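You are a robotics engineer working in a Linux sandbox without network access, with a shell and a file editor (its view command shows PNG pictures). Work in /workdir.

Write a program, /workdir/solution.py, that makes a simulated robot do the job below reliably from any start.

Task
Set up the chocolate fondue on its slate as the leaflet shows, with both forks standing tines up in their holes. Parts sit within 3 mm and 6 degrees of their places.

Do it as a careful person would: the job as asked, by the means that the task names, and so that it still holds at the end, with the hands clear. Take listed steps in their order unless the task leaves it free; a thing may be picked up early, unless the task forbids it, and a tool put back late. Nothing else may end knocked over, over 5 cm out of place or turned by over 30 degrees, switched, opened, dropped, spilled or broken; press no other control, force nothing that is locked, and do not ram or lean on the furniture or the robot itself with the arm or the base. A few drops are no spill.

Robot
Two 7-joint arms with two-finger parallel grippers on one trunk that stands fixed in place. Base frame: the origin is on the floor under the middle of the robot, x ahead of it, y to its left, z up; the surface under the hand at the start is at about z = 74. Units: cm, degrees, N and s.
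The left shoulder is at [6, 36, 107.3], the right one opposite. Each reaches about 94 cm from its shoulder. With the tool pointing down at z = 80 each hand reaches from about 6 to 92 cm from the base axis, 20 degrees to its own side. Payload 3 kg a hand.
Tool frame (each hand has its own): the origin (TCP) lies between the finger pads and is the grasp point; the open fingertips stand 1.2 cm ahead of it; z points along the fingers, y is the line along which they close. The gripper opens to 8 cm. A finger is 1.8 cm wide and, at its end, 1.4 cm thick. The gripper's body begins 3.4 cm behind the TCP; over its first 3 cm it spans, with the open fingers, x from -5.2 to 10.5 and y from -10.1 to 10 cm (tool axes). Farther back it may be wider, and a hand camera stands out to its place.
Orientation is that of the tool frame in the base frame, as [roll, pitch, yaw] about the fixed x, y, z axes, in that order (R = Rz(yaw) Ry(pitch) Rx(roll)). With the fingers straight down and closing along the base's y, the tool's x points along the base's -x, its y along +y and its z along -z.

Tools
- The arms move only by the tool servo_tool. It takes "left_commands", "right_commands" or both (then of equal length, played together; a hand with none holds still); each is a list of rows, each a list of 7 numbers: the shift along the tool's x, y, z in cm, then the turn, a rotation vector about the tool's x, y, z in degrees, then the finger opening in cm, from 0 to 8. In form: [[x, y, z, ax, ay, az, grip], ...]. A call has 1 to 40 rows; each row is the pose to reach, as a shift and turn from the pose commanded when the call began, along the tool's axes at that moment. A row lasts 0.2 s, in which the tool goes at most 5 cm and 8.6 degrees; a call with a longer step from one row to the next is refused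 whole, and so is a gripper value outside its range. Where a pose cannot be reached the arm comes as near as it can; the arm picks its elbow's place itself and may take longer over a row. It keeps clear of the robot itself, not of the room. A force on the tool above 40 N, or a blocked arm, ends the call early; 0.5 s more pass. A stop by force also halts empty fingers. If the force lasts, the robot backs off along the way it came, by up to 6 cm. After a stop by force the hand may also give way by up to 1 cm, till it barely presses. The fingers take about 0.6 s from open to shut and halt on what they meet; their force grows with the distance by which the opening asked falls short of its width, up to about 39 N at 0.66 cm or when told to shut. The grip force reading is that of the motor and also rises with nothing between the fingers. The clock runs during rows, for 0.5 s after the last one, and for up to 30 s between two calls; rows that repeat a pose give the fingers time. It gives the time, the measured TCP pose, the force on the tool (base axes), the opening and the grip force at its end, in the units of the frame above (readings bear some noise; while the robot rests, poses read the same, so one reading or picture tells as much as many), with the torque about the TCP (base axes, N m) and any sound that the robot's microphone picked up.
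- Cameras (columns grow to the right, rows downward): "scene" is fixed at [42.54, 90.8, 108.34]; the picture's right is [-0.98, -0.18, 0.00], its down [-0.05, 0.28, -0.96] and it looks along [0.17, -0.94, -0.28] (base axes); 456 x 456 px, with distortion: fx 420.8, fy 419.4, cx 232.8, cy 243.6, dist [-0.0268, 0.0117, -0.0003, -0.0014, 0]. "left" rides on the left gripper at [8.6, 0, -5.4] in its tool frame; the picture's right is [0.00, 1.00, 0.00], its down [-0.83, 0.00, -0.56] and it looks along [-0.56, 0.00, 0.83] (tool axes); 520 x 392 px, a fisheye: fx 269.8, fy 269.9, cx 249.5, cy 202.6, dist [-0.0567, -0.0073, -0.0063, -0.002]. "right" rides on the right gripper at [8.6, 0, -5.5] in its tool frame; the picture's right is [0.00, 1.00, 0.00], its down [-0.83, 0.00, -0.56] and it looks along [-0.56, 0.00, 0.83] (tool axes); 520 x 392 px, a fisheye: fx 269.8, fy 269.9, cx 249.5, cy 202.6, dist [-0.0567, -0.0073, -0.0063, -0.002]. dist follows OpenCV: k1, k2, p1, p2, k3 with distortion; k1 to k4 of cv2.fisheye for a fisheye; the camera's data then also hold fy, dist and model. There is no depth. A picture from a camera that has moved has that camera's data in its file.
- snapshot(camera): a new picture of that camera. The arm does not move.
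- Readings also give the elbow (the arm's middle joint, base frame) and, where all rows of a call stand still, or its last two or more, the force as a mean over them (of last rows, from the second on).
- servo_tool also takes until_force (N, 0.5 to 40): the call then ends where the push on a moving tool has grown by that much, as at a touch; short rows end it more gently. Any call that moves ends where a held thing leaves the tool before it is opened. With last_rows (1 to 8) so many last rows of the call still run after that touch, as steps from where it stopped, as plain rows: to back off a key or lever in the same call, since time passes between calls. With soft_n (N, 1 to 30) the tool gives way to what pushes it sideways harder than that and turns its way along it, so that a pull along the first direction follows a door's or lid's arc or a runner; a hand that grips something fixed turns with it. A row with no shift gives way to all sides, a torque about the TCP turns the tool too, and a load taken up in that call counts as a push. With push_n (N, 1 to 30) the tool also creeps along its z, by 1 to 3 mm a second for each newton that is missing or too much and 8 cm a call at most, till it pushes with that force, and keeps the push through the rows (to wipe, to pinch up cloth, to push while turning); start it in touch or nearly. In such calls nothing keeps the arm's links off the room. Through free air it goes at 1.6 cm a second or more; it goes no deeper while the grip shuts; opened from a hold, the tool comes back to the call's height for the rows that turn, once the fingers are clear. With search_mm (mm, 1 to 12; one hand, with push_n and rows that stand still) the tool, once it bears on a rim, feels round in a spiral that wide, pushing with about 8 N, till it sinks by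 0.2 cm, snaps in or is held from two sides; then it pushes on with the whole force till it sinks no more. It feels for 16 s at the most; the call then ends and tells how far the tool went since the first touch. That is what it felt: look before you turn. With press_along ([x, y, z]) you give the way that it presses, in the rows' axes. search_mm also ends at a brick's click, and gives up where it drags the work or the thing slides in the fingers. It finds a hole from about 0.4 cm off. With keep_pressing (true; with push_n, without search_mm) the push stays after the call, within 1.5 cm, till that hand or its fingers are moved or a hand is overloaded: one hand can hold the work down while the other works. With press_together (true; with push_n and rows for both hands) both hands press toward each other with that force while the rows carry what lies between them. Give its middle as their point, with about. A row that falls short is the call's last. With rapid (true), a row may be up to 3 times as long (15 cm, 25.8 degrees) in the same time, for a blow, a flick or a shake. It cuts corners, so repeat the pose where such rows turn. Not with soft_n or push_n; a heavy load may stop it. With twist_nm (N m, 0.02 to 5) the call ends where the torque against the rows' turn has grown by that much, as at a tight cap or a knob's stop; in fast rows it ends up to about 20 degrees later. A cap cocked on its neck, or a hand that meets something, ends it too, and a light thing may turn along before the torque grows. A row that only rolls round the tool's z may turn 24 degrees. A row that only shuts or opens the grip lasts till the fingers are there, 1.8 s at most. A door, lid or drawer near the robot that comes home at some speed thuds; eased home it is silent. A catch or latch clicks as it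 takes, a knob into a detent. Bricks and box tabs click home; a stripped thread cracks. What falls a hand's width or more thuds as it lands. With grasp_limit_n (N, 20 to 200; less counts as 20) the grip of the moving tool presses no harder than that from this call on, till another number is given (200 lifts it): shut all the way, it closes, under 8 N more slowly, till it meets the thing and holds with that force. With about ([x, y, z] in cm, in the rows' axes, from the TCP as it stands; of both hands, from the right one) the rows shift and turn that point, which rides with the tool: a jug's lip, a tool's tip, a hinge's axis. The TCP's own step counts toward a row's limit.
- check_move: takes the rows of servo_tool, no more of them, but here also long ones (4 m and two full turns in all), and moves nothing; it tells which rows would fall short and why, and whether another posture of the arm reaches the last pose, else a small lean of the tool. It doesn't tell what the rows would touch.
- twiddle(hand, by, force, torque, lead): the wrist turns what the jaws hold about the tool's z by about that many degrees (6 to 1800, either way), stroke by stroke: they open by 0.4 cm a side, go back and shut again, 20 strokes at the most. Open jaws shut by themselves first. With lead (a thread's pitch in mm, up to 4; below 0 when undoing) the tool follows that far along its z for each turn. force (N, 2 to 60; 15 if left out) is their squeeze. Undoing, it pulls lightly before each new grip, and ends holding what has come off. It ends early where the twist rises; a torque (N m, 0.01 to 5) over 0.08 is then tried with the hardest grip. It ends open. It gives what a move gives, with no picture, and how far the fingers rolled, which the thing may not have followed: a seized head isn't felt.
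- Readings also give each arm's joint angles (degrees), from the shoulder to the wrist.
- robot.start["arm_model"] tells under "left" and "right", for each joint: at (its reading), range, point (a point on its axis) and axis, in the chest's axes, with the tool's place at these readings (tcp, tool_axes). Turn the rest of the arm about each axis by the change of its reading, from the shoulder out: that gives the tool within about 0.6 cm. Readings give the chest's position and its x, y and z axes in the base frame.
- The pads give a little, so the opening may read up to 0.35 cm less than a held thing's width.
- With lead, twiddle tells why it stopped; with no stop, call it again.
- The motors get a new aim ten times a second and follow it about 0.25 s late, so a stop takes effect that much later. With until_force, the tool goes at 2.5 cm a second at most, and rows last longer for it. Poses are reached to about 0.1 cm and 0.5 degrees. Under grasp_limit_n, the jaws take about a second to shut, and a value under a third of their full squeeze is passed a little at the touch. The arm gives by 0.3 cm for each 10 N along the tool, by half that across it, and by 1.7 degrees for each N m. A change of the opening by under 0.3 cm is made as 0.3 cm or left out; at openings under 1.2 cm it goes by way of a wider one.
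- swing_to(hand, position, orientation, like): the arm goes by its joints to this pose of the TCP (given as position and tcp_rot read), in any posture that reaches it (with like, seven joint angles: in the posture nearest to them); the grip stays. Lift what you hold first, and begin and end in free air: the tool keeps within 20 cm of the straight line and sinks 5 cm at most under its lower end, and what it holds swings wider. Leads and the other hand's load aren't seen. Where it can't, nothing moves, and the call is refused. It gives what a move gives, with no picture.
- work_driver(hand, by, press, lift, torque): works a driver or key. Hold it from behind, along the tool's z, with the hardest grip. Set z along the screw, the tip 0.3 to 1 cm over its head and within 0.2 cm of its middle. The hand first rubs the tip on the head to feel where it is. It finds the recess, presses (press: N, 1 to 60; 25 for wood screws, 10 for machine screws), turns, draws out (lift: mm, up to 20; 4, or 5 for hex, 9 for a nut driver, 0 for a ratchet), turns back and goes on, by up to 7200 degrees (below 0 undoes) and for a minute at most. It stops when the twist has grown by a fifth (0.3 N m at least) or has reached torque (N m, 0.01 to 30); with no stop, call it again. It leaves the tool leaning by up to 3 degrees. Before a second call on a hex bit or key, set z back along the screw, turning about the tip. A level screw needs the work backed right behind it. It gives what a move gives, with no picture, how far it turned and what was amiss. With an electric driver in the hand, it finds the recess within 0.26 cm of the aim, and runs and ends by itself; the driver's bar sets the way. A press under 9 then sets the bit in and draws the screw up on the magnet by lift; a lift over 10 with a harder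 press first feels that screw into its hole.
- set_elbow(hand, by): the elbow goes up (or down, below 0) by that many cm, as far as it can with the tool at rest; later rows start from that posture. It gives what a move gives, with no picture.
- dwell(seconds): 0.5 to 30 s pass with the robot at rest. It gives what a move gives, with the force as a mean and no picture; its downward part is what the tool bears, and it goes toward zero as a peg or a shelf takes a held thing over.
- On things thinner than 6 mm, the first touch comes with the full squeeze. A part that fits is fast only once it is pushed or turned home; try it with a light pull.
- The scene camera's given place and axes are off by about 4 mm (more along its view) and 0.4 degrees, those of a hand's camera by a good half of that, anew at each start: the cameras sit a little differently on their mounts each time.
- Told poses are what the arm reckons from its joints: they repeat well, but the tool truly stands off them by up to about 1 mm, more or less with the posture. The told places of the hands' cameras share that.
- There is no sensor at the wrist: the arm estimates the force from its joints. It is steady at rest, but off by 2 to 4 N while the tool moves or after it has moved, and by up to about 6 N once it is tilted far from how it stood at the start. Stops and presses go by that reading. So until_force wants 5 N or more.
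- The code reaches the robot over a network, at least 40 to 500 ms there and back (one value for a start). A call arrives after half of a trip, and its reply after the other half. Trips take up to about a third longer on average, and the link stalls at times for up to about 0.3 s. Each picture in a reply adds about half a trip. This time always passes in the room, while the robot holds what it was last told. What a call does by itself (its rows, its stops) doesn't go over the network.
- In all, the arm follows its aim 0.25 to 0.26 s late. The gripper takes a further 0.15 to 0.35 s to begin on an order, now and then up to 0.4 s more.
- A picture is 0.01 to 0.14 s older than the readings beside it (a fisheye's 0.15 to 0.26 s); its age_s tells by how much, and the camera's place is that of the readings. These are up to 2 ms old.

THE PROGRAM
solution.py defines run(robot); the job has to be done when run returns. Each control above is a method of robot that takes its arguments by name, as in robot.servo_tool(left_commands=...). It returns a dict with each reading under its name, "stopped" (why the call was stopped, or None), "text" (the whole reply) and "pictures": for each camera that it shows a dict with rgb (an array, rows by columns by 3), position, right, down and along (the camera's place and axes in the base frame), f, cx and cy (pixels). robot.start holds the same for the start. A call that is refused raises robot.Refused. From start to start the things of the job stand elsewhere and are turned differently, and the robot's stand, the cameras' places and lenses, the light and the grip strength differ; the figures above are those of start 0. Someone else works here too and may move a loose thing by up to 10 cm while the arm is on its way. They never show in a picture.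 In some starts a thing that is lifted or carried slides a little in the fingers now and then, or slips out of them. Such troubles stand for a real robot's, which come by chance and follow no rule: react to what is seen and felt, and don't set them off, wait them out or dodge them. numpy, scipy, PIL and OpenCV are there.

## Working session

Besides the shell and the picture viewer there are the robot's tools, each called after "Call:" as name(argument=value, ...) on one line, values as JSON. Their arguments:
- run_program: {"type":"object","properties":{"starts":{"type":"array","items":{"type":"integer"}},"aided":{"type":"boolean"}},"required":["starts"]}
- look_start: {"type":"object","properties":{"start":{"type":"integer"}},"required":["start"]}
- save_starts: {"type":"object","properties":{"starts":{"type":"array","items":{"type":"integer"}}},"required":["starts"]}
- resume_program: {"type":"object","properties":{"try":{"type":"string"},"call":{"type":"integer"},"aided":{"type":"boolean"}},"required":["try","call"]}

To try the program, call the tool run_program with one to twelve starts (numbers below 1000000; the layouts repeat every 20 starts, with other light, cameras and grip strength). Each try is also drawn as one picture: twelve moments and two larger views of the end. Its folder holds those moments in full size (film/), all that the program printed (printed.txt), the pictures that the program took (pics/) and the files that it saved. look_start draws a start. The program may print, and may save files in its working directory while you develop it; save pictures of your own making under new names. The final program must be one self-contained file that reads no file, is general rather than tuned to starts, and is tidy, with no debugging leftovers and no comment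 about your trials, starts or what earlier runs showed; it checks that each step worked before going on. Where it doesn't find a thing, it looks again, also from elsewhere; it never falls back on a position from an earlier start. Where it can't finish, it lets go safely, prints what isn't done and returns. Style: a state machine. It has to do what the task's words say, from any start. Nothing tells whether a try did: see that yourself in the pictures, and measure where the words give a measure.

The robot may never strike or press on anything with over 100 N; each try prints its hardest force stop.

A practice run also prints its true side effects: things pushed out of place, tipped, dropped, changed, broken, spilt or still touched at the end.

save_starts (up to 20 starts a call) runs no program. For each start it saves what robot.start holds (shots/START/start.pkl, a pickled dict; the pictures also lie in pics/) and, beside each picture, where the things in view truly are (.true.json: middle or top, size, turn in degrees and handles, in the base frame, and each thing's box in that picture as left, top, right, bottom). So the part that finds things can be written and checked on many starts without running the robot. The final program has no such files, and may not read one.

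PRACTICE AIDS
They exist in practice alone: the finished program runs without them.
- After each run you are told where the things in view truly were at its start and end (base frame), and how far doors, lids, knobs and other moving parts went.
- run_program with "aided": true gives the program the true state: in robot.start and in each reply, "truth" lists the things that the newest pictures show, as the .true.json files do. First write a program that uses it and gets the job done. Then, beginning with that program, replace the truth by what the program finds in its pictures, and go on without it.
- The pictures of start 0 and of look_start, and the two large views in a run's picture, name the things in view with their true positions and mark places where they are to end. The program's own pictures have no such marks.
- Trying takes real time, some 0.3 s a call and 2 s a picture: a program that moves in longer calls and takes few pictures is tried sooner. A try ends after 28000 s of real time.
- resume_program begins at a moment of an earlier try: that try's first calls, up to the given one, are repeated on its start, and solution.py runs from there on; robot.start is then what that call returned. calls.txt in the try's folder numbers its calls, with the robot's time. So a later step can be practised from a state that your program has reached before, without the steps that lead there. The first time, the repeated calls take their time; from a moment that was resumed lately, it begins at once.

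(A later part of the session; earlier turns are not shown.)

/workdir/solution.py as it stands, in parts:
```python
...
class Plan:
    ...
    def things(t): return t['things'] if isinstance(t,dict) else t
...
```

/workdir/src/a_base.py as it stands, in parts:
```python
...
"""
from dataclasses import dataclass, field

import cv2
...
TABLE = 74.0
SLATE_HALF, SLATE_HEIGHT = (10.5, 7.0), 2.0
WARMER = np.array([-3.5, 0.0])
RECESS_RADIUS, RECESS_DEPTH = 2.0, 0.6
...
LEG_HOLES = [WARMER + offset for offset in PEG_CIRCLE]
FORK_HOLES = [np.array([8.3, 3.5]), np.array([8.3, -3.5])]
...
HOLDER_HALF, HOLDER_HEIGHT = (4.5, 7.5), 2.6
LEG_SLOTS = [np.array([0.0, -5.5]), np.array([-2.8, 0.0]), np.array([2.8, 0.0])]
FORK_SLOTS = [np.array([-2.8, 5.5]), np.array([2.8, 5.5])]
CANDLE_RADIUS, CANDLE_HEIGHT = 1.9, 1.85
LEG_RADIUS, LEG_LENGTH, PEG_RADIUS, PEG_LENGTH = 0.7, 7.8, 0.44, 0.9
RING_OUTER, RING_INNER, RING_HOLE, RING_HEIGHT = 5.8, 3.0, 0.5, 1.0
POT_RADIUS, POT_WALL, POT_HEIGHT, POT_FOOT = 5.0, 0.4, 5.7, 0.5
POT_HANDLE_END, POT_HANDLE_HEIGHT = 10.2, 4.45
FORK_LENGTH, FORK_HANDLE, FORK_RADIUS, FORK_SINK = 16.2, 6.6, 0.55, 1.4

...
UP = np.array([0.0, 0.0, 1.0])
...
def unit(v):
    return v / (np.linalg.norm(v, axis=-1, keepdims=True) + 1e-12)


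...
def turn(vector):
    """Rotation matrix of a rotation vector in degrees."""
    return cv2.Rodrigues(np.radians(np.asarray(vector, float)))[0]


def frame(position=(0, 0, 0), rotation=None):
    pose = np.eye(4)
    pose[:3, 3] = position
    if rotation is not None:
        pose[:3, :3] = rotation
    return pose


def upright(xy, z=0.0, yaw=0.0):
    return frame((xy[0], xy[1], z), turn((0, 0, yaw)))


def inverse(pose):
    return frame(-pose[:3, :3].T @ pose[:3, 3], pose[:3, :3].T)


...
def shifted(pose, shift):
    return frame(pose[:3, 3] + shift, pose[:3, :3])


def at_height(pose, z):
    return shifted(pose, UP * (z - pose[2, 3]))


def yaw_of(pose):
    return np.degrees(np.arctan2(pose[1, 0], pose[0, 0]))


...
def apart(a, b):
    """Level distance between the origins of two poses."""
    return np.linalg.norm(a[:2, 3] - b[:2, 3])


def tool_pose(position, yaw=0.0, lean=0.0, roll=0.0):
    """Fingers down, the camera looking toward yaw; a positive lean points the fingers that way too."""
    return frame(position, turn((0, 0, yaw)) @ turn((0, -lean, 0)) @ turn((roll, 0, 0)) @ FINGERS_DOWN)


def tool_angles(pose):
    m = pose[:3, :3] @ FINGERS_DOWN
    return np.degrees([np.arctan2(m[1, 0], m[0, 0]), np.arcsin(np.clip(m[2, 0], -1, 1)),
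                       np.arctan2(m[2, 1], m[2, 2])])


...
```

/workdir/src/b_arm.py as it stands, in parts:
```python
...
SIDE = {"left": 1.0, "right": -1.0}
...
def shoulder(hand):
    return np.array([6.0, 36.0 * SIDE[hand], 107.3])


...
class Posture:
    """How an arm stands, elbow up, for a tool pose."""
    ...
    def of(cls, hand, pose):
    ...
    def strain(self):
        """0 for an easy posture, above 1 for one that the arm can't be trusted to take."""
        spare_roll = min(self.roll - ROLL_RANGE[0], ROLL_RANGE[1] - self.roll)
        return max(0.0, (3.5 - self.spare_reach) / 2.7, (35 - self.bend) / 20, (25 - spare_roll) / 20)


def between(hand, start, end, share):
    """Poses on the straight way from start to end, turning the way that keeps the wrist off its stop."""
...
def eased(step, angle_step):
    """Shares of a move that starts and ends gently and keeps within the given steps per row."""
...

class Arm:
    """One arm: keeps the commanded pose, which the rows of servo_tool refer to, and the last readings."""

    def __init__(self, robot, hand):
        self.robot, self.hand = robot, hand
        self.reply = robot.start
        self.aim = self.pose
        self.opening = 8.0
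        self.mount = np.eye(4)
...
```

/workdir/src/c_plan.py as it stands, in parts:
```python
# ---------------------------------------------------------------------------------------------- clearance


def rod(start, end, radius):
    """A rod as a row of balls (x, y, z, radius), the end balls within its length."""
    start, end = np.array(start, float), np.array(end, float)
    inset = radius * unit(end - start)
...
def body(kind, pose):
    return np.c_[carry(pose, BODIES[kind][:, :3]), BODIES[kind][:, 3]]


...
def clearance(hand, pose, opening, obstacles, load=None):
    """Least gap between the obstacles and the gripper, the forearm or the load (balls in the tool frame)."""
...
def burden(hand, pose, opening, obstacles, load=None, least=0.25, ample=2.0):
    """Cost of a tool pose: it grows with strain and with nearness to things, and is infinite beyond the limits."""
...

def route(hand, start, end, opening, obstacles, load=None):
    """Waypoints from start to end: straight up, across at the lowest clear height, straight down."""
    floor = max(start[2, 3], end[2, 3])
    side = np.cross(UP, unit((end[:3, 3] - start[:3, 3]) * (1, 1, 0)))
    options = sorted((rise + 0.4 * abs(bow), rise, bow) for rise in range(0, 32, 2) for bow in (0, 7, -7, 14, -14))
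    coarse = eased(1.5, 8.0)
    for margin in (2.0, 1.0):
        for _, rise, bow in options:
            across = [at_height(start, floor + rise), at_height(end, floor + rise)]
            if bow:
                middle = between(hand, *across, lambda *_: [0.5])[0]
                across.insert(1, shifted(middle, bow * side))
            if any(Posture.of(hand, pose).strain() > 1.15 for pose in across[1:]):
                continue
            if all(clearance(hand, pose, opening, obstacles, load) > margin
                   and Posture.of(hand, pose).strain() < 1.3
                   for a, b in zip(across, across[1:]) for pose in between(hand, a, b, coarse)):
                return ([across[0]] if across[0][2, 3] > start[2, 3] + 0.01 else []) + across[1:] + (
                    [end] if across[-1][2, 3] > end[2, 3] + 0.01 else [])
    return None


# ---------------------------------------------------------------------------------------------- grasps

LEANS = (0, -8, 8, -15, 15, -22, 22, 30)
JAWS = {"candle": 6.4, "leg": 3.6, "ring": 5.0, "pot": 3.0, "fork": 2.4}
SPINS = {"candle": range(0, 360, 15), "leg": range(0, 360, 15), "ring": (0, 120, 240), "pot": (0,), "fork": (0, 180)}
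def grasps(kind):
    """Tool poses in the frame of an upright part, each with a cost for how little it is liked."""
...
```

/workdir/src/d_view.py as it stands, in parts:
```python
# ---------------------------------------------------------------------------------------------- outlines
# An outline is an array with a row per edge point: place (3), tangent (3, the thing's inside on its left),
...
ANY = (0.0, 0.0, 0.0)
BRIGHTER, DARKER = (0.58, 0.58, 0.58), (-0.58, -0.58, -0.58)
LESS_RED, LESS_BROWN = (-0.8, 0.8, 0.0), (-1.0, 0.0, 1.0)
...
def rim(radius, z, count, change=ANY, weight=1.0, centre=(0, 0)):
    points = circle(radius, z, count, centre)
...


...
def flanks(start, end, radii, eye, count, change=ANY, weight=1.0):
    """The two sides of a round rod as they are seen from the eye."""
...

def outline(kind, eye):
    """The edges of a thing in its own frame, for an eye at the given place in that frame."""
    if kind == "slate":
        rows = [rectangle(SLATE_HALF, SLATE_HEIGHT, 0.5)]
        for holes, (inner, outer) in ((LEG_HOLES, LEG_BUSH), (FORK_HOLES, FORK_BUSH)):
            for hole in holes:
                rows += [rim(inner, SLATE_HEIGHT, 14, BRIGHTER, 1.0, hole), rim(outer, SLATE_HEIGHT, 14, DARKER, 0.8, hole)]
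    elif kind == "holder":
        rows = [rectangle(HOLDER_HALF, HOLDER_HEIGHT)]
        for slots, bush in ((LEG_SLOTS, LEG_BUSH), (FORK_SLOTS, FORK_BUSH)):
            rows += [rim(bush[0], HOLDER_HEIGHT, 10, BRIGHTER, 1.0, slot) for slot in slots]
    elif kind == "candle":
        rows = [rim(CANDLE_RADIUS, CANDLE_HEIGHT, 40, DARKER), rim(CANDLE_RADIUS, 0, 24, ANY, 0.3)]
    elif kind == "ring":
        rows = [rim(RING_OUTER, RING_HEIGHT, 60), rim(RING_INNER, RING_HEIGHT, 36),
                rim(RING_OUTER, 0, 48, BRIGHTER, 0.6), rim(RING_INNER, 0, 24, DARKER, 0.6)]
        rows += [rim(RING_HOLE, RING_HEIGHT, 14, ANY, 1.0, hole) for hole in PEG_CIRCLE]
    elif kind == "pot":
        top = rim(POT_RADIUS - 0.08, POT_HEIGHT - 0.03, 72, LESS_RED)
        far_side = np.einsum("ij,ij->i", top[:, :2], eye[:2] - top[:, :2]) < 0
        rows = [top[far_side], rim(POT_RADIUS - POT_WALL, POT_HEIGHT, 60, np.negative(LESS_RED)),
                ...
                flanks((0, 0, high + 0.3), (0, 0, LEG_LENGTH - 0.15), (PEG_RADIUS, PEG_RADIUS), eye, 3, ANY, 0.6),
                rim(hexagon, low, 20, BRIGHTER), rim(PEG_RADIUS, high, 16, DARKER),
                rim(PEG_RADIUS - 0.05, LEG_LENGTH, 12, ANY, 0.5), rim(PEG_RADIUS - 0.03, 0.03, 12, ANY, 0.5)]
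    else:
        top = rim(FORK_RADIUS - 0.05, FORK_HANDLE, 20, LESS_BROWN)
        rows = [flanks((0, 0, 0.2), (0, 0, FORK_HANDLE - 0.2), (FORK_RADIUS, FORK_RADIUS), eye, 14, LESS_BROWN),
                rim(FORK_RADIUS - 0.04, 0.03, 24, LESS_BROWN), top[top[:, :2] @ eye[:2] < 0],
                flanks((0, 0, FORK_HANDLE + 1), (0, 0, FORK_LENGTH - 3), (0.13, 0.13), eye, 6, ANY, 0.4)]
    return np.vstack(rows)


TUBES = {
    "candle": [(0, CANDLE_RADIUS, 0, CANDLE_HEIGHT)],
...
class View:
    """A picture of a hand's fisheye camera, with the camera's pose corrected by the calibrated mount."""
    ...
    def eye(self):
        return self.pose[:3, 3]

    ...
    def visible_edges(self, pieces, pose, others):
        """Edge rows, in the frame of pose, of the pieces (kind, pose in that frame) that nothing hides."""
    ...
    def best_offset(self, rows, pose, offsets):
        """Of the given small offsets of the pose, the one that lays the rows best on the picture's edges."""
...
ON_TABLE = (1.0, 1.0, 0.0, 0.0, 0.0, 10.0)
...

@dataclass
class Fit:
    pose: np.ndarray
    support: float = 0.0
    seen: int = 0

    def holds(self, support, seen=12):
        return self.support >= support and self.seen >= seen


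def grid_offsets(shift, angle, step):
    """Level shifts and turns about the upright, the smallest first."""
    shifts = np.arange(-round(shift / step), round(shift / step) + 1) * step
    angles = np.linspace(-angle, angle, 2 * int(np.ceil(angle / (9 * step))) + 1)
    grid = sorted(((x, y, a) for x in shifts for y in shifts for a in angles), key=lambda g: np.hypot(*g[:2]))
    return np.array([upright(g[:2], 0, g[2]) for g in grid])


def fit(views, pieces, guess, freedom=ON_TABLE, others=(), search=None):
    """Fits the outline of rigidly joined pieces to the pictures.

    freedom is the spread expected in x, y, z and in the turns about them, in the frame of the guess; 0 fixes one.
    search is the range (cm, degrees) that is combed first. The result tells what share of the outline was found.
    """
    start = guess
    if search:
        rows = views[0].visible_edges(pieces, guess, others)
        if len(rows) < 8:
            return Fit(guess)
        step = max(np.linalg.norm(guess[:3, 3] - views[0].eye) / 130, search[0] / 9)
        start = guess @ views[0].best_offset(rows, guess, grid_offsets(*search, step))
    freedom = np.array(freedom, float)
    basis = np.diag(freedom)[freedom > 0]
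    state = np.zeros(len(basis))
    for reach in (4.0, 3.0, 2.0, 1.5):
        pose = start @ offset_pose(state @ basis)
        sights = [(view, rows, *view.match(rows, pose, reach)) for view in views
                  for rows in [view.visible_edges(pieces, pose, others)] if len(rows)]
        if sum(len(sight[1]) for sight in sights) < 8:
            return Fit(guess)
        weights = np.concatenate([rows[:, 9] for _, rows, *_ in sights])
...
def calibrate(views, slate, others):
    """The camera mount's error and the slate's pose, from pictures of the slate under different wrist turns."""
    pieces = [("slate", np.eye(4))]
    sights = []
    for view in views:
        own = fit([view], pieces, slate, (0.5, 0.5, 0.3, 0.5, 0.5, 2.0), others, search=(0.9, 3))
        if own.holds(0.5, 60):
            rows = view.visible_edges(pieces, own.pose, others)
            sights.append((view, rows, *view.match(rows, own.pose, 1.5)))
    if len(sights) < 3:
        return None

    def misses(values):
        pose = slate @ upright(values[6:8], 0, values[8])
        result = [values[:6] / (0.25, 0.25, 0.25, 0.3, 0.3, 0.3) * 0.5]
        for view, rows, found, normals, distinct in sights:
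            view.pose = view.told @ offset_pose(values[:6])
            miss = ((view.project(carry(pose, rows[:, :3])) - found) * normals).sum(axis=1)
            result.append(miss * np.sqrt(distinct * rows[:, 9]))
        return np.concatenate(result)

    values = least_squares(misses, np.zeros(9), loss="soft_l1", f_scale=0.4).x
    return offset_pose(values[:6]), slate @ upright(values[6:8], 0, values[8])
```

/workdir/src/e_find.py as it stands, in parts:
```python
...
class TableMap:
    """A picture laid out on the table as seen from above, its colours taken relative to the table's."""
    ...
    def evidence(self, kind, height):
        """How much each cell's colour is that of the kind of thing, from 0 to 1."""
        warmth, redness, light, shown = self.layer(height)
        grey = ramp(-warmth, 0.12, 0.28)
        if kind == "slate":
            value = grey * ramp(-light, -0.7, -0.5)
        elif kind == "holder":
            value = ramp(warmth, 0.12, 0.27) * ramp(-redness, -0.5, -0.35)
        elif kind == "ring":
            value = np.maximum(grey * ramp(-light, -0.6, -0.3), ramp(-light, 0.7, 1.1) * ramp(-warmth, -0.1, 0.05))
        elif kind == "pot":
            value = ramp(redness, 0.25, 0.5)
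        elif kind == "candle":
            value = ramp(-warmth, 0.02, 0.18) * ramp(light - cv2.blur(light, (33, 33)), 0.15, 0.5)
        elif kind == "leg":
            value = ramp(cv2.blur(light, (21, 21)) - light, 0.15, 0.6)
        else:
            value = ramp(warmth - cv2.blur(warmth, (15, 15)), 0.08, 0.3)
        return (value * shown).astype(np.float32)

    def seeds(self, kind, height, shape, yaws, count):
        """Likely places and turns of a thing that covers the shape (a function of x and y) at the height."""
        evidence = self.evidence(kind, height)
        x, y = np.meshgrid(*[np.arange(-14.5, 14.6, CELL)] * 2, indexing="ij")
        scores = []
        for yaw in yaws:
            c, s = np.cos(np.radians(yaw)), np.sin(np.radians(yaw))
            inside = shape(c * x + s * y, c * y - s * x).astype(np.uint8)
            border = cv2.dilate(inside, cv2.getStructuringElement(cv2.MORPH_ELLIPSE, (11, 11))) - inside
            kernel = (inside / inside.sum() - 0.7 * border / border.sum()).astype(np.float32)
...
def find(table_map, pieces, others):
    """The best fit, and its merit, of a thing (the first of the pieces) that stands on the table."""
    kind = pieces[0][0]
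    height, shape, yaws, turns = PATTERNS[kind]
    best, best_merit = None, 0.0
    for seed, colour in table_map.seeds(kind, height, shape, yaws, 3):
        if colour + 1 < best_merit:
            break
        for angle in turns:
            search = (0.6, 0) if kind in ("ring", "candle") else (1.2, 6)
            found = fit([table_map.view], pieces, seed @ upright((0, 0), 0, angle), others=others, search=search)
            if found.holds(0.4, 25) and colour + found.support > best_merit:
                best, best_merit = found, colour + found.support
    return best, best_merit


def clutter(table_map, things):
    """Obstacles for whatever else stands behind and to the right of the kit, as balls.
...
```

View /workdir/tmp/a.png

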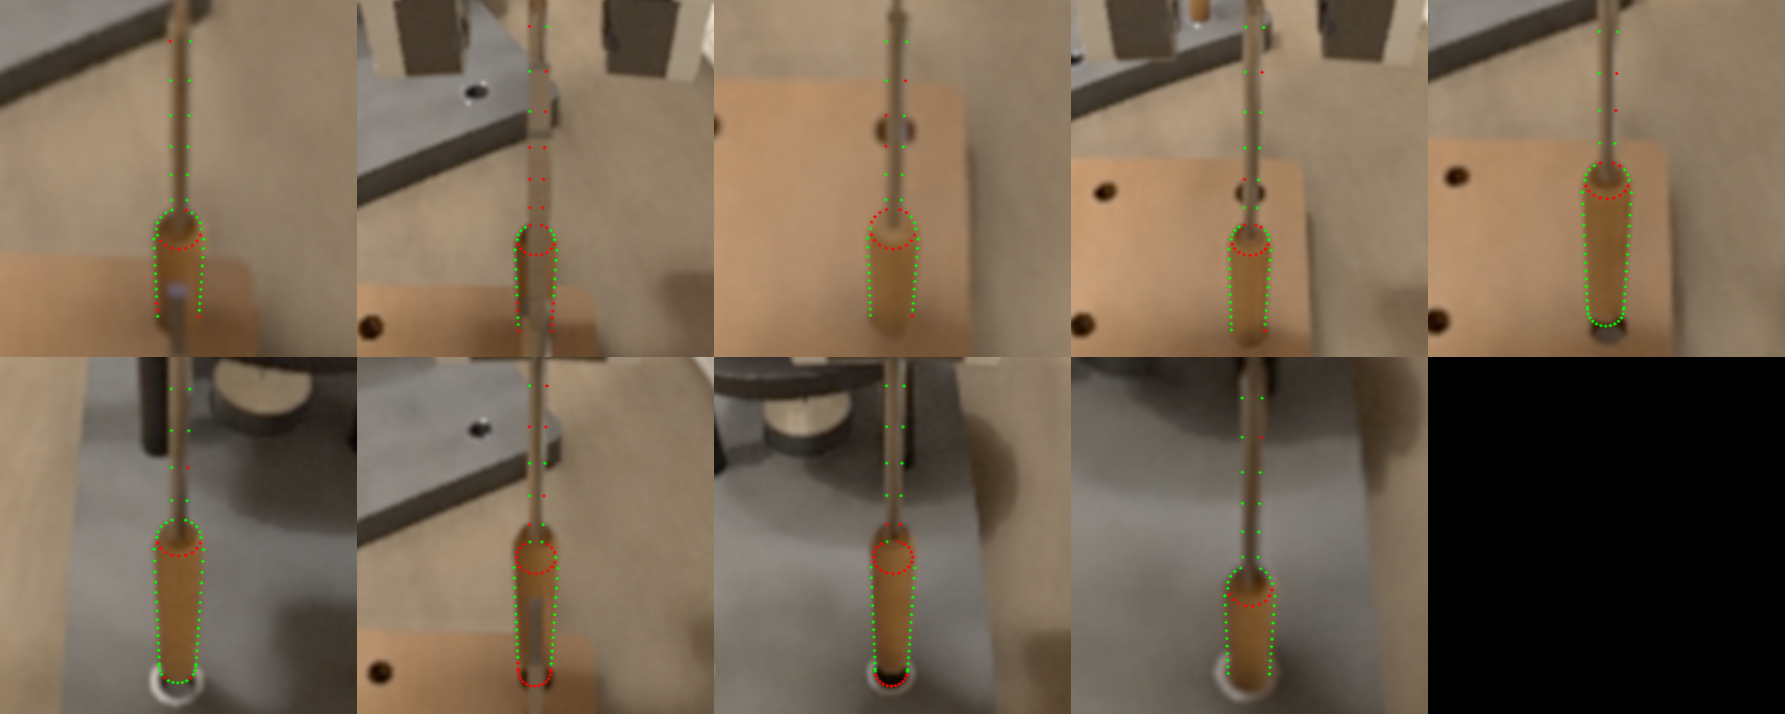

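```bash
cd /workdir && python - <<'E'
def sub(f,a,b):
    s=open(f).read(); assert a in s,(f,a); open(f,'w').write(s.replace(a,b))
sub('src/a_base.py',"16.2, 6.6, 0.55, 1.4","16.2, 6.7, 0.54, 1.4")
sub('src/a_base.py',"from dataclasses import dataclass, field\n","from collections import Counter\nfrom dataclasses import dataclass\nfrom enum import Enum, auto\n")
s=open('src/c_plan.py').read()
a=s.index('def route('); b=s.index('# ---------------------------------------------------------------------------------------------- grasps')
s=s[:a]+'''def route(hand, start, end, opening, obstacles, load=None):
    """Waypoints from start to end: up, across and down. An empty hand passes high above things, a load stays low."""
    low = min(start[2, 3], end[2, 3])
    liked = max(low, CRUISE) if load is None else low
    side = np.cross(UP, unit((end[:3, 3] - start[:3, 3]) * (1, 1, 0)))
    lane = sorted((start[1, 3], end[1, 3]))
    options = sorted((abs(height - liked) + 0.4 * abs(bow), height, bow)
                     for height in liked + np.arange(-20, 30, 1.5) if height >= low - 1 for bow in (0, 7, -7, 14, -14))
    for margin in (2.0, 1.0, 0.4):
        for _, height, bow in options:
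            across = [at_height(pose, max(height, pose[2, 3])) for pose in (start, end)]
            if bow:
                middle = shifted(between(hand, *across, lambda *_: [0.5])[0], bow * side)
                if not lane[0] - 4 < middle[1, 3] < lane[1] + 4:
                    continue
                across.insert(1, middle)
            poses = across + [pose for a, b in zip(across, across[1:]) for pose in between(hand, a, b, eased(1.5, 8))]
            if (all(Posture.of(hand, pose).strain() < 1.2 for pose in poses)
                    and all(clearance(hand, pose, opening, obstacles, load) > margin for pose in poses)):
                way = [start, *across, end]
                return [b for a, b in zip(way, way[1:]) if not np.allclose(a, b)]
    return None


'''+s[b:]
s=s.replace('''clearance


def rod''','''clearance

CRUISE = TABLE + 22


def rod''')
a=s.index('@dataclass\nclass Plan'); b=s.index('# ---------------------------------------------------------------------------------------------- outlines') if '-- outlines' in s else len(s)
s=s[:a]+'''@dataclass
class Plan:
    """A hand, its pose in the part's frame, and the part's turn about the upright of its seat."""
    hand: str
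    grasp: np.ndarray
    spin: float
    cost: float


def effort(hand, pose, kind, opening, obstacles, **gaps):
    """Cost of working at a tool pose and of rising from it to the height that the part is carried at."""
    risen = Posture.of(hand, shifted(pose, UP * (9 if kind in ("leg", "fork") else 5))).strain()
    if risen > 1:
        return np.inf
    twist = (Posture.of(hand, pose).roll + 20) / 150
    return burden(hand, pose, opening, obstacles, **gaps) + 2 * risen ** 2 + twist ** 2


def best_spin(hand, kind, grasp, seat, obstacles, known):
    """The cost and turn with which a part held so is best put into its seat; known keeps what was worked out."""
    options = []
    for spin in SPINS[kind]:
        place = seat @ upright((0, 0), 0, spin) @ grasp
        key = (hand, *np.round(place[:3].ravel() * 100).astype(int))
        if key not in known:
            known[key] = effort(hand, place, kind, JAWS[kind] - 1, obstacles, least=0.1, ample=1.0)
        options.append((known[key], spin))
    return min(options)


def best_plan(kind, source, seat, obstacles, hand_costs):
    """The easiest way to take a part from its pose to its seat, or None."""
    best, known = Plan("", None, 0, np.inf), {}
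    for hand, hand_cost in hand_costs.items():
        for grasp, cost in grasps(kind):
            cost += hand_cost
            if cost < best.cost:
                cost += effort(hand, source @ grasp, kind, JAWS[kind], obstacles)
            if cost < best.cost:
                place_cost, spin = best_spin(hand, kind, grasp, seat, obstacles, known)
                if cost + place_cost < best.cost:
                    best = Plan(hand, grasp, spin, cost + place_cost)
    return best if best.hand else None


'''
open('src/c_plan.py','w').write(s)

f='src/d_view.py'
sub(f,"rim(CANDLE_RADIUS, 0, 24, ANY, 0.3)","rim(CANDLE_RADIUS, 0.1, 24, ANY, 0.3)")
s=open(f).read()
a=s.index('    elif kind == "pot":\n        top'); b=s.index('    return np.vstack(rows)\n\n\nTUBES')
s=s[:a]+'''    elif kind == "pot":
        inner = POT_RADIUS - POT_WALL
        rows = [far_side(rim(POT_RADIUS - 0.05, POT_HEIGHT + 0.08, 72, LESS_RED), eye),
                far_side(rim(inner, POT_HEIGHT, 60, np.negative(LESS_RED)), eye),
                far_side(rim(inner, POT_HEIGHT, 60, ANY, 0.5), -eye),
                flanks((0, -6.0, POT_HANDLE_HEIGHT - 0.05), (0, -9.7, POT_HANDLE_HEIGHT + 0.05), (0.84, 1.02), eye, 12,
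                       LESS_RED)]
    elif kind == "leg":
        low, high, hexagon = PEG_LENGTH, LEG_LENGTH - PEG_LENGTH, 0.97 * LEG_RADIUS
        rows = [flanks((0, 0, low + 0.2), (0, 0, high - 0.2), (hexagon, hexagon), eye, 12, BRIGHTER, 0.6),
                flanks((0, 0, high + 0.3), (0, 0, LEG_LENGTH - 0.15), (PEG_RADIUS, PEG_RADIUS), eye, 3, ANY, 0.6),
                rim(hexagon, low, 20, BRIGHTER), rim(PEG_RADIUS, high, 16, DARKER),
                rim(PEG_RADIUS - 0.1, LEG_LENGTH, 12, ANY, 0.5), rim(PEG_RADIUS - 0.07, 0.03, 12, ANY, 0.5)]
    else:
        rows = [flanks((0, 0, 0.2), (0, 0, FORK_HANDLE - 0.4), (FORK_RADIUS, FORK_RADIUS), eye, 14, LESS_BROWN),
                rim(FORK_RADIUS - 0.02, 0, 24, LESS_BROWN),
                far_side(rim(FORK_RADIUS - 0.08, FORK_HANDLE, 20, LESS_BROWN), eye),
                flanks((0, 0, FORK_HANDLE + 1.3), (0, 0, FORK_LENGTH - 3), (0.15, 0.15), eye, 6, ANY, 0.4)]
'''+s[b:]
s=s.replace('''def outline(kind, eye):''','''def far_side(rows, eye):
    return rows[np.einsum("ij,ij->i", rows[:, :2], eye[:2] - rows[:, :2]) < 0]


def outline(kind, eye):''')
a=s.index('def grid_offsets'); b=s.index('    freedom = np.array(freedom, float)')
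s=s[:a]+'''def level_offsets(shift, angle, step=0.15):
    """A grid of level shifts and turns about the upright."""
    shifts = np.arange(-round(shift / step), round(shift / step) + 1) * step
    angles = np.linspace(-angle, angle, 2 * int(np.ceil(angle / (10 * step))) + 1)
    return np.array([upright((x, y), 0, a) for x in shifts for y in shifts for a in angles])


def fit(views, pieces, guess, freedom=ON_TABLE, others=(), offsets=None):
    """Fits the outline of rigidly joined pieces to the pictures.

    freedom is the spread expected in x, y, z and in the turns about them, in the frame of the guess; 0 fixes one.
    offsets are changes of the guess that are combed first. The result tells what share of the outline was found.
    """
    start = guess
    if offsets is not None:
        rows = views[0].visible_edges(pieces, guess, others)
        if len(rows) < 8:
            return Fit(guess)
        start = guess @ views[0].best_offset(rows, guess, offsets)
'''+s[b:]
s=s.replace("others, search=(0.9, 3))","others, level_offsets(0.9, 3))")
open(f,'w').write(s)
f='src/e_find.py'
sub(f,'''            search = (0.6, 0) if kind in ("ring", "candle") else (1.2, 6)
            found = fit([table_map.view], pieces, seed @ upright((0, 0), 0, angle), others=others, search=search)''','''            found = fit([table_map.view], pieces, seed @ upright((0, 0), 0, angle), ON_TABLE, others, offsets)''')
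sub(f,'''    best, best_merit = None, 0.0
''','''    offsets = level_offsets(0.6, 0, 0.3) if kind in ("ring", "candle") else level_offsets(1.2, 6, 0.3)
    best, best_merit = None, 0.0
''')

s=open('src/b_arm.py').read()
a=s.index('class Arm:')
s=s[:a]+'''class Setback(Exception):
    """A move that couldn't be made or was cut short."""


class Arm:
    """One arm: keeps the commanded pose, which the rows of servo_tool refer to, and the last readings."""

    def __init__(self, robot, hand):
        self.robot, self.hand = robot, hand
        self.reply = robot.start
        self.aim = self.pose
        self.opening = 8.0
        self.mount = None

    @property
    def pose(self):
        angles = Rotation.from_euler("xyz", self.reply[self.hand + "_tcp_rot"], degrees=True)
        return frame(self.reply[self.hand + "_position"], angles.as_matrix())

    @property
    def width(self):
        return self.reply[self.hand + "_gripper_width"]

    def look(self):
        picture = self.robot.snapshot(camera=self.hand)["pictures"][self.hand]
        return View(picture, self.pose, self.width, np.eye(4) if self.mount is None else self.mount)

    def play(self, poses, **options):
        """Plays one pose per row. Returns why the arm stopped early, or None."""
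        while poses:
            rows = []
            for pose in poses[:40]:
                step = inverse(self.aim) @ pose
                vector = Rotation.from_matrix(step[:3, :3]).as_rotvec(degrees=True)
                if np.linalg.norm(vector) > 170:
                    break
                rows.append([float(v) for v in (*step[:3, 3], *vector, self.opening)])
            try:
                self.reply = self.robot.servo_tool(**{self.hand + "_commands": rows}, **options)
            except self.robot.Refused as refusal:
                raise Setback(str(refusal))
            self.aim, poses = poses[len(rows) - 1], poses[len(rows):]
            stopped = self.reply["stopped"]
            if stopped:
                self.aim = self.pose
                return stopped
        return None

    def move(self, *targets, step=4.0, angle_step=8.0, **options):
        """Goes straight through the targets. Raises Setback if the last isn't reached."""
        for _ in range(3):
            poses, start = [], self.aim
            for target in targets:
                poses += between(self.hand, start, target, eased(step, angle_step))
                start = target
            stopped = self.play(poses + [start], **options)
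            if stopped:
                raise Setback(stopped)
            distance, angle = gap_between(self.pose, start)
            if distance < 0.25 and angle < 0.7:
                return
            self.aim, targets = self.pose, targets[-1:]
        if distance > 0.6 or angle > 2:
            raise Setback("the arm falls short of its aim")

    def settle(self, target):
        """Nudges the aim till the measured pose is at the target, against the joints' friction."""
        for _ in range(4):
            distance, angle = gap_between(self.pose, target)
            if apart(self.pose, target) < 0.035 and distance < 0.1 and angle < 0.3:
                return
            stopped = self.play([target @ inverse(self.pose) @ self.aim] * 3)
            if stopped:
                raise Setback(stopped)

    def lower(self, depth):
        """Sinks slowly till the tool bears on something, and tells whether it did."""
        start = self.aim
        poses = [shifted(start, -UP * d) for d in np.arange(0.2, depth + 0.2, 0.2)]
        sag = start[2, 3] - self.pose[2, 3]
        if not self.play(poses + poses[-1:], until_force=6):
            return False
        self.aim = at_height(start, self.pose[2, 3] + sag)
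        return True

    def grip(self, opening, **options):
        self.opening = opening
        self.play([self.aim] * 3, **options)


'''
open('src/b_arm.py','w').write(s)
sub('src/a_base.py','''def tool_pose(''','''def gap_between(a, b):
    """Distance and angle between two poses."""
    step = inverse(a) @ b
    return np.linalg.norm(step[:3, 3]), np.degrees(Rotation.from_matrix(step[:3, :3]).magnitude())


def tool_pose(''')
E
cat > src/f_job.py <<'E'
# ---------------------------------------------------------------------------------------------- the job

RING_SEAT = SLATE_HEIGHT + LEG_LENGTH - 2 * PEG_LENGTH


@dataclass
class Thing:
    """A thing and its pose, kept relative to what it rides on: the holder, the slate, an arm or nothing."""
    kind: str
    base: object = None
    offset: np.ndarray = None

    __eq__, __hash__ = object.__eq__, object.__hash__

    @property
    def known(self):
        return self.offset is not None and getattr(self.base, "known", True)

    @property
    def pose(self):
        return self.base.pose @ self.offset if self.base else self.offset

    def put(self, pose, base=None):
        self.base, self.offset = base, inverse(base.pose) @ pose if base else pose


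@dataclass
class Step:
    """A step of the leaflet: a kind of part, its seat on the slate, how deep it sinks in, and the part once there."""
    name: str
    kind: str
    seat: np.ndarray
    sink: float
    part: Thing = None


def leaflet():
    return [Step("candle", "candle", upright(WARMER, SLATE_HEIGHT - RECESS_DEPTH), RECESS_DEPTH),
            *[Step(f"leg {n}", "leg", upright(hole, SLATE_HEIGHT - PEG_LENGTH), PEG_LENGTH)
              for n, hole in enumerate(LEG_HOLES, 1)],
            Step("ring", "ring", upright(WARMER, RING_SEAT), PEG_LENGTH),
            Step("pot", "pot", upright(WARMER, RING_SEAT + RING_HEIGHT - POT_FOOT), POT_FOOT),
            *[Step(f"fork {n}", "fork", upright(hole, SLATE_HEIGHT - FORK_SINK), FORK_SINK)
              for n, hole in enumerate(FORK_HOLES, 1)]]


class State(Enum):
    LOOK_AROUND = auto()
    CALIBRATE = auto()
    CHOOSE = auto()
    SIGHT = auto()
    APPROACH = auto()
    GRASP = auto()
    LIFT = auto()
    CARRY = auto()
    ALIGN = auto()
    INSERT = auto()
    RELEASE = auto()
    CHECK = auto()
    RECOVER = auto()
    GIVE_UP = auto()
    PARK = auto()
    END = auto()


LOOKOUTS = [("left", (50, 20, 110), 0), ("right", (50, -16, 110), 0), ("left", (66, 14, 108), 0),
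            ("right", (66, -14, 108), 0), ("left", (62, 28, 104), -50), ("right", (48, 0, 104), 50)]
MERIT = {"slate": 1.1, "holder": 1.3, "ring": 1.0, "pot": 0.95, "candle": 1.35}
HELD_WIDTH = {"candle": 3.7, "leg": 1.35, "ring": 2.77, "pot": 0.55, "fork": 0.2}
HOVER = 5.0
NEARBY = level_offsets(0.9, 4.5)
SLIDES = np.array([frame((x, 0, z), turn((0, a, 0))) for x in np.arange(-0.9, 1, 0.15)
                   for z in np.arange(-0.6, 1.9, 0.15) for a in range(-14, 15, 2)])
HELD_FAST, HELD_LOOSE = (0.06, 0.05, 0.04, 0.6, 0.6, 1.0), (0.3, 0.08, 0.3, 0.8, 3.0, 2.0)
AS_SEEN = (0.5, 0.5, 0.05, 0.1, 0.1, 3.0)
NUDGES = [(0, 0), (0, 0), (0.1, 0), (-0.1, 0), (0, 0.1), (0, -0.1), (0, 0), (0.18, 0), (-0.18, 0)]
MOST_VISITS = 14


class Job:
    """The state machine. Each state is the method of its name, and returns the next state."""

    def __init__(self, robot):
        self.arms = {hand: Arm(robot, hand) for hand in SIDE}
        self.slate, self.holder = Thing("slate"), Thing("holder")
        self.things = [self.slate, self.holder, Thing("pot"), Thing("ring"), Thing("candle"),
                       *[Thing("leg", self.holder, upright(slot, HOLDER_HEIGHT - PEG_LENGTH)) for slot in LEG_SLOTS],
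                       *[Thing("fork", self.holder, upright(slot, HOLDER_HEIGHT - FORK_SINK)) for slot in FORK_SLOTS]]
        self.steps = leaflet()
        self.clutter = np.zeros((0, 4))
        self.arm = self.arms["left"]
        self.step = self.part = self.plan = self.source = self.hold = None
        self.misses = 0
        self.trouble = ""

    def run(self):
        state, visits = State.LOOK_AROUND, Counter()
        while state is not State.END:
            visits[state, self.step and self.step.name] += 1
            if max(visits.values()) > MOST_VISITS:
                visits.clear()
                state = State.GIVE_UP
            try:
                state = getattr(self, state.name.lower())()
            except Setback as setback:
                self.trouble = str(setback)
                state = {State.GIVE_UP: State.PARK, State.PARK: State.END}.get(state, State.RECOVER)
        undone = [step.name for step in self.steps if not step.part]
        print(f"Not done: {', '.join(undone)} ({self.trouble})." if undone else "The fondue is set up.")

    # ------------------------------------------------------------------------------------------ what is where

    @property
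    def holding(self):
        return self.part is not None and self.part.base is self.arm

    @property
    def seat(self):
        return self.slate.pose @ self.step.seat @ upright((0, 0), 0, self.plan.spin)

    def placed(self, *but):
        """Kind and pose of the things whose place is known."""
        return [(thing.kind, thing.pose) for thing in self.things if thing.known and thing not in but]

    def obstacles(self, *but):
        return np.vstack([self.clutter, *[body(*thing) for thing in self.placed(*but)]])

    def group(self, thing):
        """The outline pieces of a thing and of what rides on it, and the other things, which may hide them."""
        riders = [other for other in self.things if other.base is thing]
        return [(thing.kind, np.eye(4))] + [(r.kind, r.offset) for r in riders], self.placed(thing, *riders)

    def relocate(self, view, thing):
        """Measures a thing on the table anew, near its last place or else anywhere. Tells whether it was seen."""
        pieces, others = self.group(thing)
        found = fit([view], pieces, thing.pose, ON_TABLE, others, NEARBY)
        if not found.holds(0.5, 25):
            found, merit = find(TableMap(view), pieces, others)
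            if merit < MERIT[thing.kind]:
                return False
        thing.put(found.pose)
        return True

    def measure_slate(self, view):
        """Measures the slate closely near its last place, and tells whether it was seen there."""
        pieces, others = [("slate", np.eye(4))], self.placed(self.slate)
        found = fit([view], pieces, self.slate.pose, AS_SEEN, others)
        if not found.holds(0.7, 40):
            found = max(found, fit([view], pieces, self.slate.pose, AS_SEEN, others, NEARBY), key=lambda f: f.support)
        if found.holds(0.5, 40):
            self.slate.put(upright(found.pose[:2, 3], TABLE, yaw_of(found.pose)))
        return found.holds(0.5, 40)

    def measure_hold(self, view):
        """Measures how the part sits in the fingers, and tells whether it was seen there."""
        pieces, others, tool = [(self.part.kind, self.hold)], self.placed(self.part), self.arm.pose
        found = fit([view], pieces, tool, HELD_FAST, others)
        slid = fit([view], pieces, tool, HELD_LOOSE, others, SLIDES)
        if slid.support > found.support + 0.08:
            found = slid
        if found.holds(0.4):
            self.part.put(found.pose @ self.hold, self.arm)
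            if found is slid:
                self.hold = self.part.offset
        return found.holds(0.4)

    # ------------------------------------------------------------------------------------------ getting about

    def travel(self, arm, target):
        """Takes a hand, with the part if it holds one, to the target on a way that is clear of all known things."""
        if self.holding and arm is self.arm:
            load = body(self.part.kind, self.part.offset)
            way, pace = route(arm.hand, arm.aim, target, arm.width, self.obstacles(self.part), load), 0.7
        else:
            way, pace = route(arm.hand, arm.aim, target, max(arm.opening, arm.width), self.obstacles()), 1.0
        if way is None:
            raise Setback("no clear way")
        if way:
            arm.move(*way, step=4.0 * pace, angle_step=8.0 * pace)

    def withdraw(self, arm):
        rest = tool_pose((40, 35 * SIDE[arm.hand], 108))
        if apart(arm.aim, rest) > 1:
            self.travel(arm, rest)

    def take_turn(self, hand):
        """Gets the other arm out of the way of the one that is to work."""
        for arm in self.arms.values():
            if arm.hand != hand:
                self.withdraw(arm)
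        self.arm = self.arms[hand]

    def first_free(self, poses):
        """The first of the tool poses that the working arm can take with room to spare, or None."""
        obstacles = self.obstacles()
        return next((pose for pose in poses
                     if burden(self.arm.hand, pose, self.arm.opening, obstacles, least=2.0, ample=2.1) < 3), None)

    # ------------------------------------------------------------------------------------------ the states

    def look_around(self):
        """Finds all that stands on the table, from further lookouts for as long as something is missing."""
        loose = [thing for thing in self.things if thing.base is None]
        merits, maps = dict.fromkeys(loose, 0.0), []
        for hand, position, yaw in LOOKOUTS:
            arm = self.arms[hand]
            if len(maps) >= 2:
                self.withdraw(self.arms[next(other for other in SIDE if other != hand)])
            self.travel(arm, tool_pose(position, yaw))
            maps.append(TableMap(arm.look()))
            for thing in loose:
                found, merit = find(maps[-1], self.group(thing)[0], [])
                if merit > max(merits[thing], MERIT[thing.kind]):
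                    merits[thing] = merit
                    thing.put(found.pose)
            missing = [thing.kind for thing in loose if not merits[thing]]
            if len(maps) >= 2 and not missing:
                break
        if missing:
            self.trouble = "not found: " + ", ".join(missing)
            return State.GIVE_UP
        if not len(self.clutter):
            self.clutter = np.vstack([clutter(table_map, self.placed()) for table_map in maps[:2]])
        return State.CALIBRATE

    def calibrate(self):
        """Finds how each hand's camera sits on its mount, by looking at the slate under three turns of the wrist."""
        for hand in ("right", "left"):
            if self.arms[hand].mount is not None:
                continue
            self.take_turn(hand)
            toward = unit((shoulder(hand) - self.slate.pose[:3, 3]) * (1, 1, 0))
            views = []
            for yaw in (-70, 0, 70):
                pose = self.first_free(tool_pose(self.slate.pose[:3, 3] + back * toward + UP * rise, yaw - 25 * SIDE[hand])
                                       for back in (4, 8, 12, 16, 20) for rise in (21, 25))
                if pose is not None:
                    self.travel(self.arm, pose)
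                    views.append(self.arm.look())
            result = calibrate(views, self.slate.pose, self.placed(self.slate))
            if result is None:
                self.trouble = "the slate isn't seen clearly"
                return State.LOOK_AROUND
            self.arm.mount, self.slate.offset = result
        return State.CHOOSE

    def choose(self):
        """Picks the leaflet's next step, and the part, hand and grasp for it."""
        self.step = next((step for step in self.steps if not step.part), None)
        if self.step is None:
            return State.PARK
        kind, seat, used = self.step.kind, self.slate.pose @ self.step.seat, [step.part for step in self.steps]
        hand_costs = {hand: 0.0 if arm is self.arm else 0.7 for hand, arm in self.arms.items()}
        plans = {part: best_plan(kind, part.pose, seat, self.obstacles(part), hand_costs)
                 for part in self.things if part.kind == kind and part not in used}
        plans = {part: plan for part, plan in plans.items() if plan}
        if not plans:
            self.trouble = f"no hand can get at the {kind}"
            return State.LOOK_AROUND
        self.part = min(plans, key=lambda part: plans[part].cost)
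        self.plan = plans[self.part]
        self.take_turn(self.plan.hand)
        self.arm.opening = JAWS[kind]
        return State.SIGHT if kind in ("ring", "pot") else State.APPROACH

    def sight(self):
        """Measures the slate from above the seat beforehand, since the ring or the pot will hide much of it."""
        self.travel(self.arm, shifted(self.seat @ self.plan.grasp, UP * 4))
        return State.APPROACH if self.measure_slate(self.arm.look()) else State.LOOK_AROUND

    def approach(self):
        """Looks at the part from high above and then from close above, following it if it has been moved."""
        pick = self.part.pose @ self.plan.grasp
        high = self.first_free(at_height(pick, z) for z in np.arange(CRUISE, pick[2, 3] + HOVER + 3, -3))
        anchor = self.part.base or self.part
        for rise in ([] if high is None else [high[2, 3] - pick[2, 3]]) + [HOVER]:
            target = shifted(self.part.pose @ self.plan.grasp, UP * rise)
            if apart(self.arm.aim, target) < 1.5 and self.arm.aim[2, 3] > target[2, 3]:
                self.arm.move(target, step=3.0)
            else:
                self.travel(self.arm, target)
            if not self.relocate(self.arm.look(), anchor):
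                self.trouble = f"the {anchor.kind} isn't where it was"
                return State.LOOK_AROUND
            distance, angle = gap_between(pick, self.part.pose @ self.plan.grasp)
            if distance > 1.2 or angle > 10:
                return State.CHOOSE
        return State.GRASP

    def grasp(self):
        arm, part = self.arm, self.part
        pick = part.pose @ self.plan.grasp
        arm.move(shifted(pick, UP * (HOVER - 1)), pick, step=1.0, until_force=8)
        arm.settle(pick)
        arm.grip(0.0, grasp_limit_n=20 if part.kind == "candle" else 200)
        if abs(arm.width - HELD_WIDTH[part.kind]) > (0.12 if part.kind == "fork" else 0.3):
            raise Setback(f"the fingers missed the {part.kind}")
        self.source = Thing(part.kind, part.base, part.offset)
        in_hand = inverse(arm.pose) @ part.pose
        self.hold = shifted(in_hand, (0, -(in_hand @ self.plan.grasp)[1, 3], 0))
        part.base, part.offset = arm, self.hold
        self.misses = 0
        return State.LIFT

    def lift(self):
        self.arm.move(shifted(self.arm.aim, UP * 2.6), step=1.0)
        if not self.measure_hold(self.arm.look()):
            raise Setback(f"the {self.part.kind} isn't seen in the fingers")
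        return State.CARRY

    def above_seat(self, gap):
        """The tool pose that holds the part upright at the gap above the mouth of its seat."""
        return shifted(self.seat, UP * (self.step.sink + gap)) @ inverse(self.part.offset)

    def carry(self):
        self.travel(self.arm, self.above_seat(1.5))
        return State.ALIGN

    def align(self):
        """Measures the part in the fingers and the slate in the same picture, and lines the two up."""
        for _ in range(3):
            view = self.arm.look()
            if not self.measure_hold(view):
                raise Setback(f"the {self.part.kind} isn't seen in the fingers")
            if not self.measure_slate(view) and self.part.kind not in ("ring", "pot"):
                raise Setback("the slate isn't where it was")
            distance, angle = gap_between(self.arm.pose, self.above_seat(0.6))
            if distance < 0.3 and angle < 1.5:
                break
            self.arm.move(self.above_seat(0.6), step=0.6, angle_step=2.0)
        return State.INSERT

    def insert(self):
        """Lowers the part till it bears. If that is on the rim, lifts it off again for another try."""
        arm = self.arm
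        heading = turn((0, 0, tool_angles(arm.aim)[0]))
        target = shifted(self.above_seat(0.25), heading @ (*NUDGES[self.misses], 0))
        arm.move(target, step=0.3)
        arm.settle(target)
        touched = arm.lower(self.step.sink + 0.25 + 0.9)
        height = self.part.pose[2, 3] - self.seat[2, 3]
        if touched and height < 0.5 * self.step.sink:
            return State.RELEASE
        arm.move(self.above_seat(0.6), step=0.6)
        self.misses += 1
        if self.misses < len(NUDGES):
            return State.ALIGN
        self.trouble = f"the {self.part.kind} doesn't go into its seat"
        return State.GIVE_UP

    def release(self):
        self.part.put(self.seat, self.slate)
        self.arm.grip(JAWS[self.part.kind] - 0.6)
        self.arm.move(shifted(self.arm.aim, UP * 4), step=1.5)
        return State.CHECK

    def check(self):
        view = self.arm.look()
        self.measure_slate(view)
        found = fit([view], [(self.part.kind, np.eye(4))], self.seat, (0.2, 0.2, 0.2, 2, 2, 3), self.placed(self.part))
        self.checked = found
        self.step.part = self.part
        return State.CHOOSE

    def recover(self):
        print("RECOVER", self.trouble)
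        return State.GIVE_UP

    def give_up(self):
        if self.holding:
            self.travel(self.arm, shifted(self.source.pose, UP * 2) @ inverse(self.part.offset))
            self.arm.lower(2.6)
            self.arm.grip(JAWS[self.part.kind])
            self.part.put(self.part.pose)
        return State.PARK

    def park(self):
        self.withdraw(self.arm)
        for arm in self.arms.values():
            self.withdraw(arm)
        return State.END


def run(robot):
    Job(robot).run()
E
cat > src/dev_wrap.py <<'E'


# ---- dev logging
import pickle,time,traceback
_LOG=[]; _J=[None]; _ST=['']; _TR=[None]
def _pv(P): return np.r_[P[:3,3],Rotation.from_matrix(P[:3,:3]).as_rotvec(degrees=True)]
class _R:
    def __init__(s,r): s.r=r; s.start=r.start; s.Refused=r.Refused
    def snapshot(s,**k):
        r=s.r.snapshot(**k); j=_J[0]; a=j.arms.get(k['camera']); _TR[0]=r.get('truth')
        _LOG.append(dict(tag=_ST[0],hand=k['camera'],pic=r['pictures'][k['camera']],truth=r.get('truth'),pose=a and a.pose,width=a and a.width,mount=a and a.mount,kind=j.part.kind if j.part else '',
            world=[(t.kind,t.pose if t.known else None,type(t.base).__name__ if isinstance(t.base,Arm) else t.base and t.base.kind) for t in j.things],part=j.things.index(j.part) if j.part else None,hold=j.hold,grasp=j.plan and j.plan.grasp))
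        return r
    def __getattr__(s,n):
        def f(**k):
            r=getattr(s.r,n)(**k)
            if r.get('stopped') and 'as much as was asked' not in r['stopped']: print('    STOP',r['stopped'])
            snd=[l for l in r['text'].split('\n') if 'sound' in l.lower() or 'heard' in l.lower()]
            if snd: print('    SOUND',snd)
            return r
        return f
_fit=fit
def fit(views,pieces,guess,freedom=ON_TABLE,others=(),offsets=None):
    f=_fit(views,pieces,guess,freedom,others,offsets)
    import sys
    who=sys._getframe(1).f_code.co_name
    if who not in('find','calibrate'): print(f'    [{len(_LOG)-1}] {who} {pieces[0][0]}{"*" if offsets is not None else ""} s{f.support:.2f}/{f.seen}',_pv(inverse(guess)@f.pose))
    return f
_find=find
def find(m,pieces,others,*a,**k):
    f,mer=_find(m,pieces,others,*a,**k); print(f'    [{len(_LOG)-1}] find {pieces[0][0]} m{mer:.2f}',*((f'{f.support:.2f}/{f.seen}',f.pose[:3,3],round(yaw_of(f.pose))) if f else ())); return f,mer
def _wrap(name):
    m=getattr(Job,name)
    def g(j):
        _ST[0]=name; t0=time.process_time()
        print(f"{name} {j.step.name if j.step else ''} t{j.arm.reply['t']}")
        try: r=m(j)
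        except Setback as e: print('    SETBACK',e); raise
        if name=='choose' and j.plan and j.step: print('    plan',j.plan.hand,j.part.pose[:3,3],tool_angles(j.part.pose@j.plan.grasp),tool_angles(j.seat@j.plan.grasp),round(j.plan.cost,1))
        if name=='calibrate': print('    mounts',*[_pv(a.mount) for a in j.arms.values() if a.mount is not None])
        if name=='grasp': print('    width',j.arm.width)
        if name in('check','align') and _TR[0]:
            T=_TR[0]['things'] if isinstance(_TR[0],dict) else _TR[0]
            print('    truth',[(t['centre'],t['yaw'],t['tilt'],t['foot_top_z']) for t in T if t['name'].endswith(j.part.kind) and np.linalg.norm(np.array(t['centre'][:2])-j.seat[:2,3])<3.2],j.seat[:3,3])
        if time.process_time()-t0>5: print('    cpu',round(time.process_time()-t0,1))
        return r
    setattr(Job,name,g)
for _s in State:
    if hasattr(Job,_s.name.lower()): _wrap(_s.name.lower())
_lower=Arm.lower
def _low(a,d,*x,**k):
    j=_J[0]; off=lambda:(j.part.pose[:3,3]-j.seat[:3,3])@turn((0,0,tool_angles(a.aim)[0]))
    b=off(); r=_lower(a,d,*x,**k); print('    lower',r,b,'->',off(),a.reply[a.hand+'_contact_force']); return r
Arm.lower=_low
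def run(robot):
    np.set_printoptions(precision=2,suppress=True,linewidth=200)
    j=_J[0]=Job(_R(robot))
    try: j.run()
    except Exception: traceback.print_exc(); raise
    finally: pickle.dump(_LOG,open('log.pkl','wb'))
E
cat > build.sh <<'E'
#!/bin/bash
cd /workdir; python - "$@" <<'P'
import sys
parts=[open(f'src/{f}.py').read().strip('\n') for f in ['a_base','b_arm','c_plan','d_view','e_find','f_job']+(['dev_wrap'] if 'dev' in sys.argv else [])]
open('solution.py','w').write('\n\n\n'.join(parts)+'\n')
P
python -c "import solution" && python -m pyflakes solution.py 2>/dev/null | head
E
chmod +x build.sh; ./build.sh dev; python t9.py
```

```text
0 sl 1.5 1.6 | ho 1.5 1.6 | po 1.3 -- | ri 1.7 1.5 | ca 1.9 1.9 3.7
1 sl 1.9 1.4 | ho 1.6 1.6 | po 1.2 0.9 | ri 1.7 1.7 | ca 2.0 1.9 3.4
2 sl 1.6 1.3 | ho -- 1.6 | po 1.4 1.0 | ri -- 1.7 | ca -- 1.9 3.7
3 sl 1.5 1.6 | ho 1.1[X2,0] 1.6 | po 1.1 -- | ri 1.6 1.5 | ca 1.8 1.9 3.4
4 sl 1.9 1.5 | ho 1.6 1.5 | po 1.3 0.9 | ri 1.6 1.7 | ca 1.9 2.0 3.3
5 sl 1.5 1.5 | ho -- 1.6 | po 0.9 0.8[X0,72] | ri 1.7 1.5 | ca 1.9 2.0 3.4
6 sl 1.2 1.4 | ho 1.1 1.4 | po 0.9 0.9[X1,-4] | ri 1.1 1.4[X2,-11] | ca 1.9 1.9 3.9
7 sl 1.6 1.6 | ho -- 1.5 | po 1.3 0.8[X0,-172] | ri 1.7 -- | ca 1.9 -- 3.5
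8 sl 1.6 1.6 | ho 1.1[X33,169] 1.6 | po 1.5 0.9 | ri 1.8 1.7 | ca 1.9 1.9 3.4
9 sl 1.4 1.6 | ho -- 1.6 | po 1.2 0.9[X1,-149] | ri 1.6[X0,8] -- | ca 1.9 1.9 3.5
10 sl 1.5 1.5 | ho -- 1.6 | po 1.1 1.0 | ri 1.8 1.8 | ca 1.9 2.0 3.3
11 sl 1.6 1.5 | ho -- 1.6 | po 1.2 1.0 | ri 1.7 1.3[X0,13] | ca 1.9 1.9 3.5
12 sl 1.6 1.6 | ho 1.1[X1,-0] 1.5 | po 1.2 -- | ri 1.7 1.8 | ca 1.9 1.9 3.2
13 sl 1.9 1.5 | ho 1.5 1.6 | po 1.4 0.8[X6,28] | ri 1.7 -- | ca 1.9 1.1[X52,-0] 3.3
14 sl 1.7 1.7 | ho 1.5 1.7 | po 1.2 0.9[X0,75] | ri 1.8 1.7 | ca 1.7 1.9 3.0
15 sl 1.8 1.5 | ho 1.6 1.6 | po 1.4 -- | ri 1.8 1.8 | ca 1.9 1.9 3.1
16 sl 1.5 1.5 | ho 1.1[X3,180] 1.7 | po 1.0 1.0 | ri 1.6 1.8 | ca 1.9 1.9 3.3
17 sl 1.5 1.6 | ho 1.5 1.6 | po 1.1 0.8[X1,165] | ri 1.6 -- | ca 1.9 1.9 3.5
18 sl 1.5 1.4 | ho 1.6 1.7 | po 0.9 -- | ri 1.6 1.7 | ca 1.7 2.0 3.2
19 sl 1.5 1.6 | ho -- 1.6 | po 0.9 1.0 | ri 1.7 -- | ca 1.9 1.9 3.5
```

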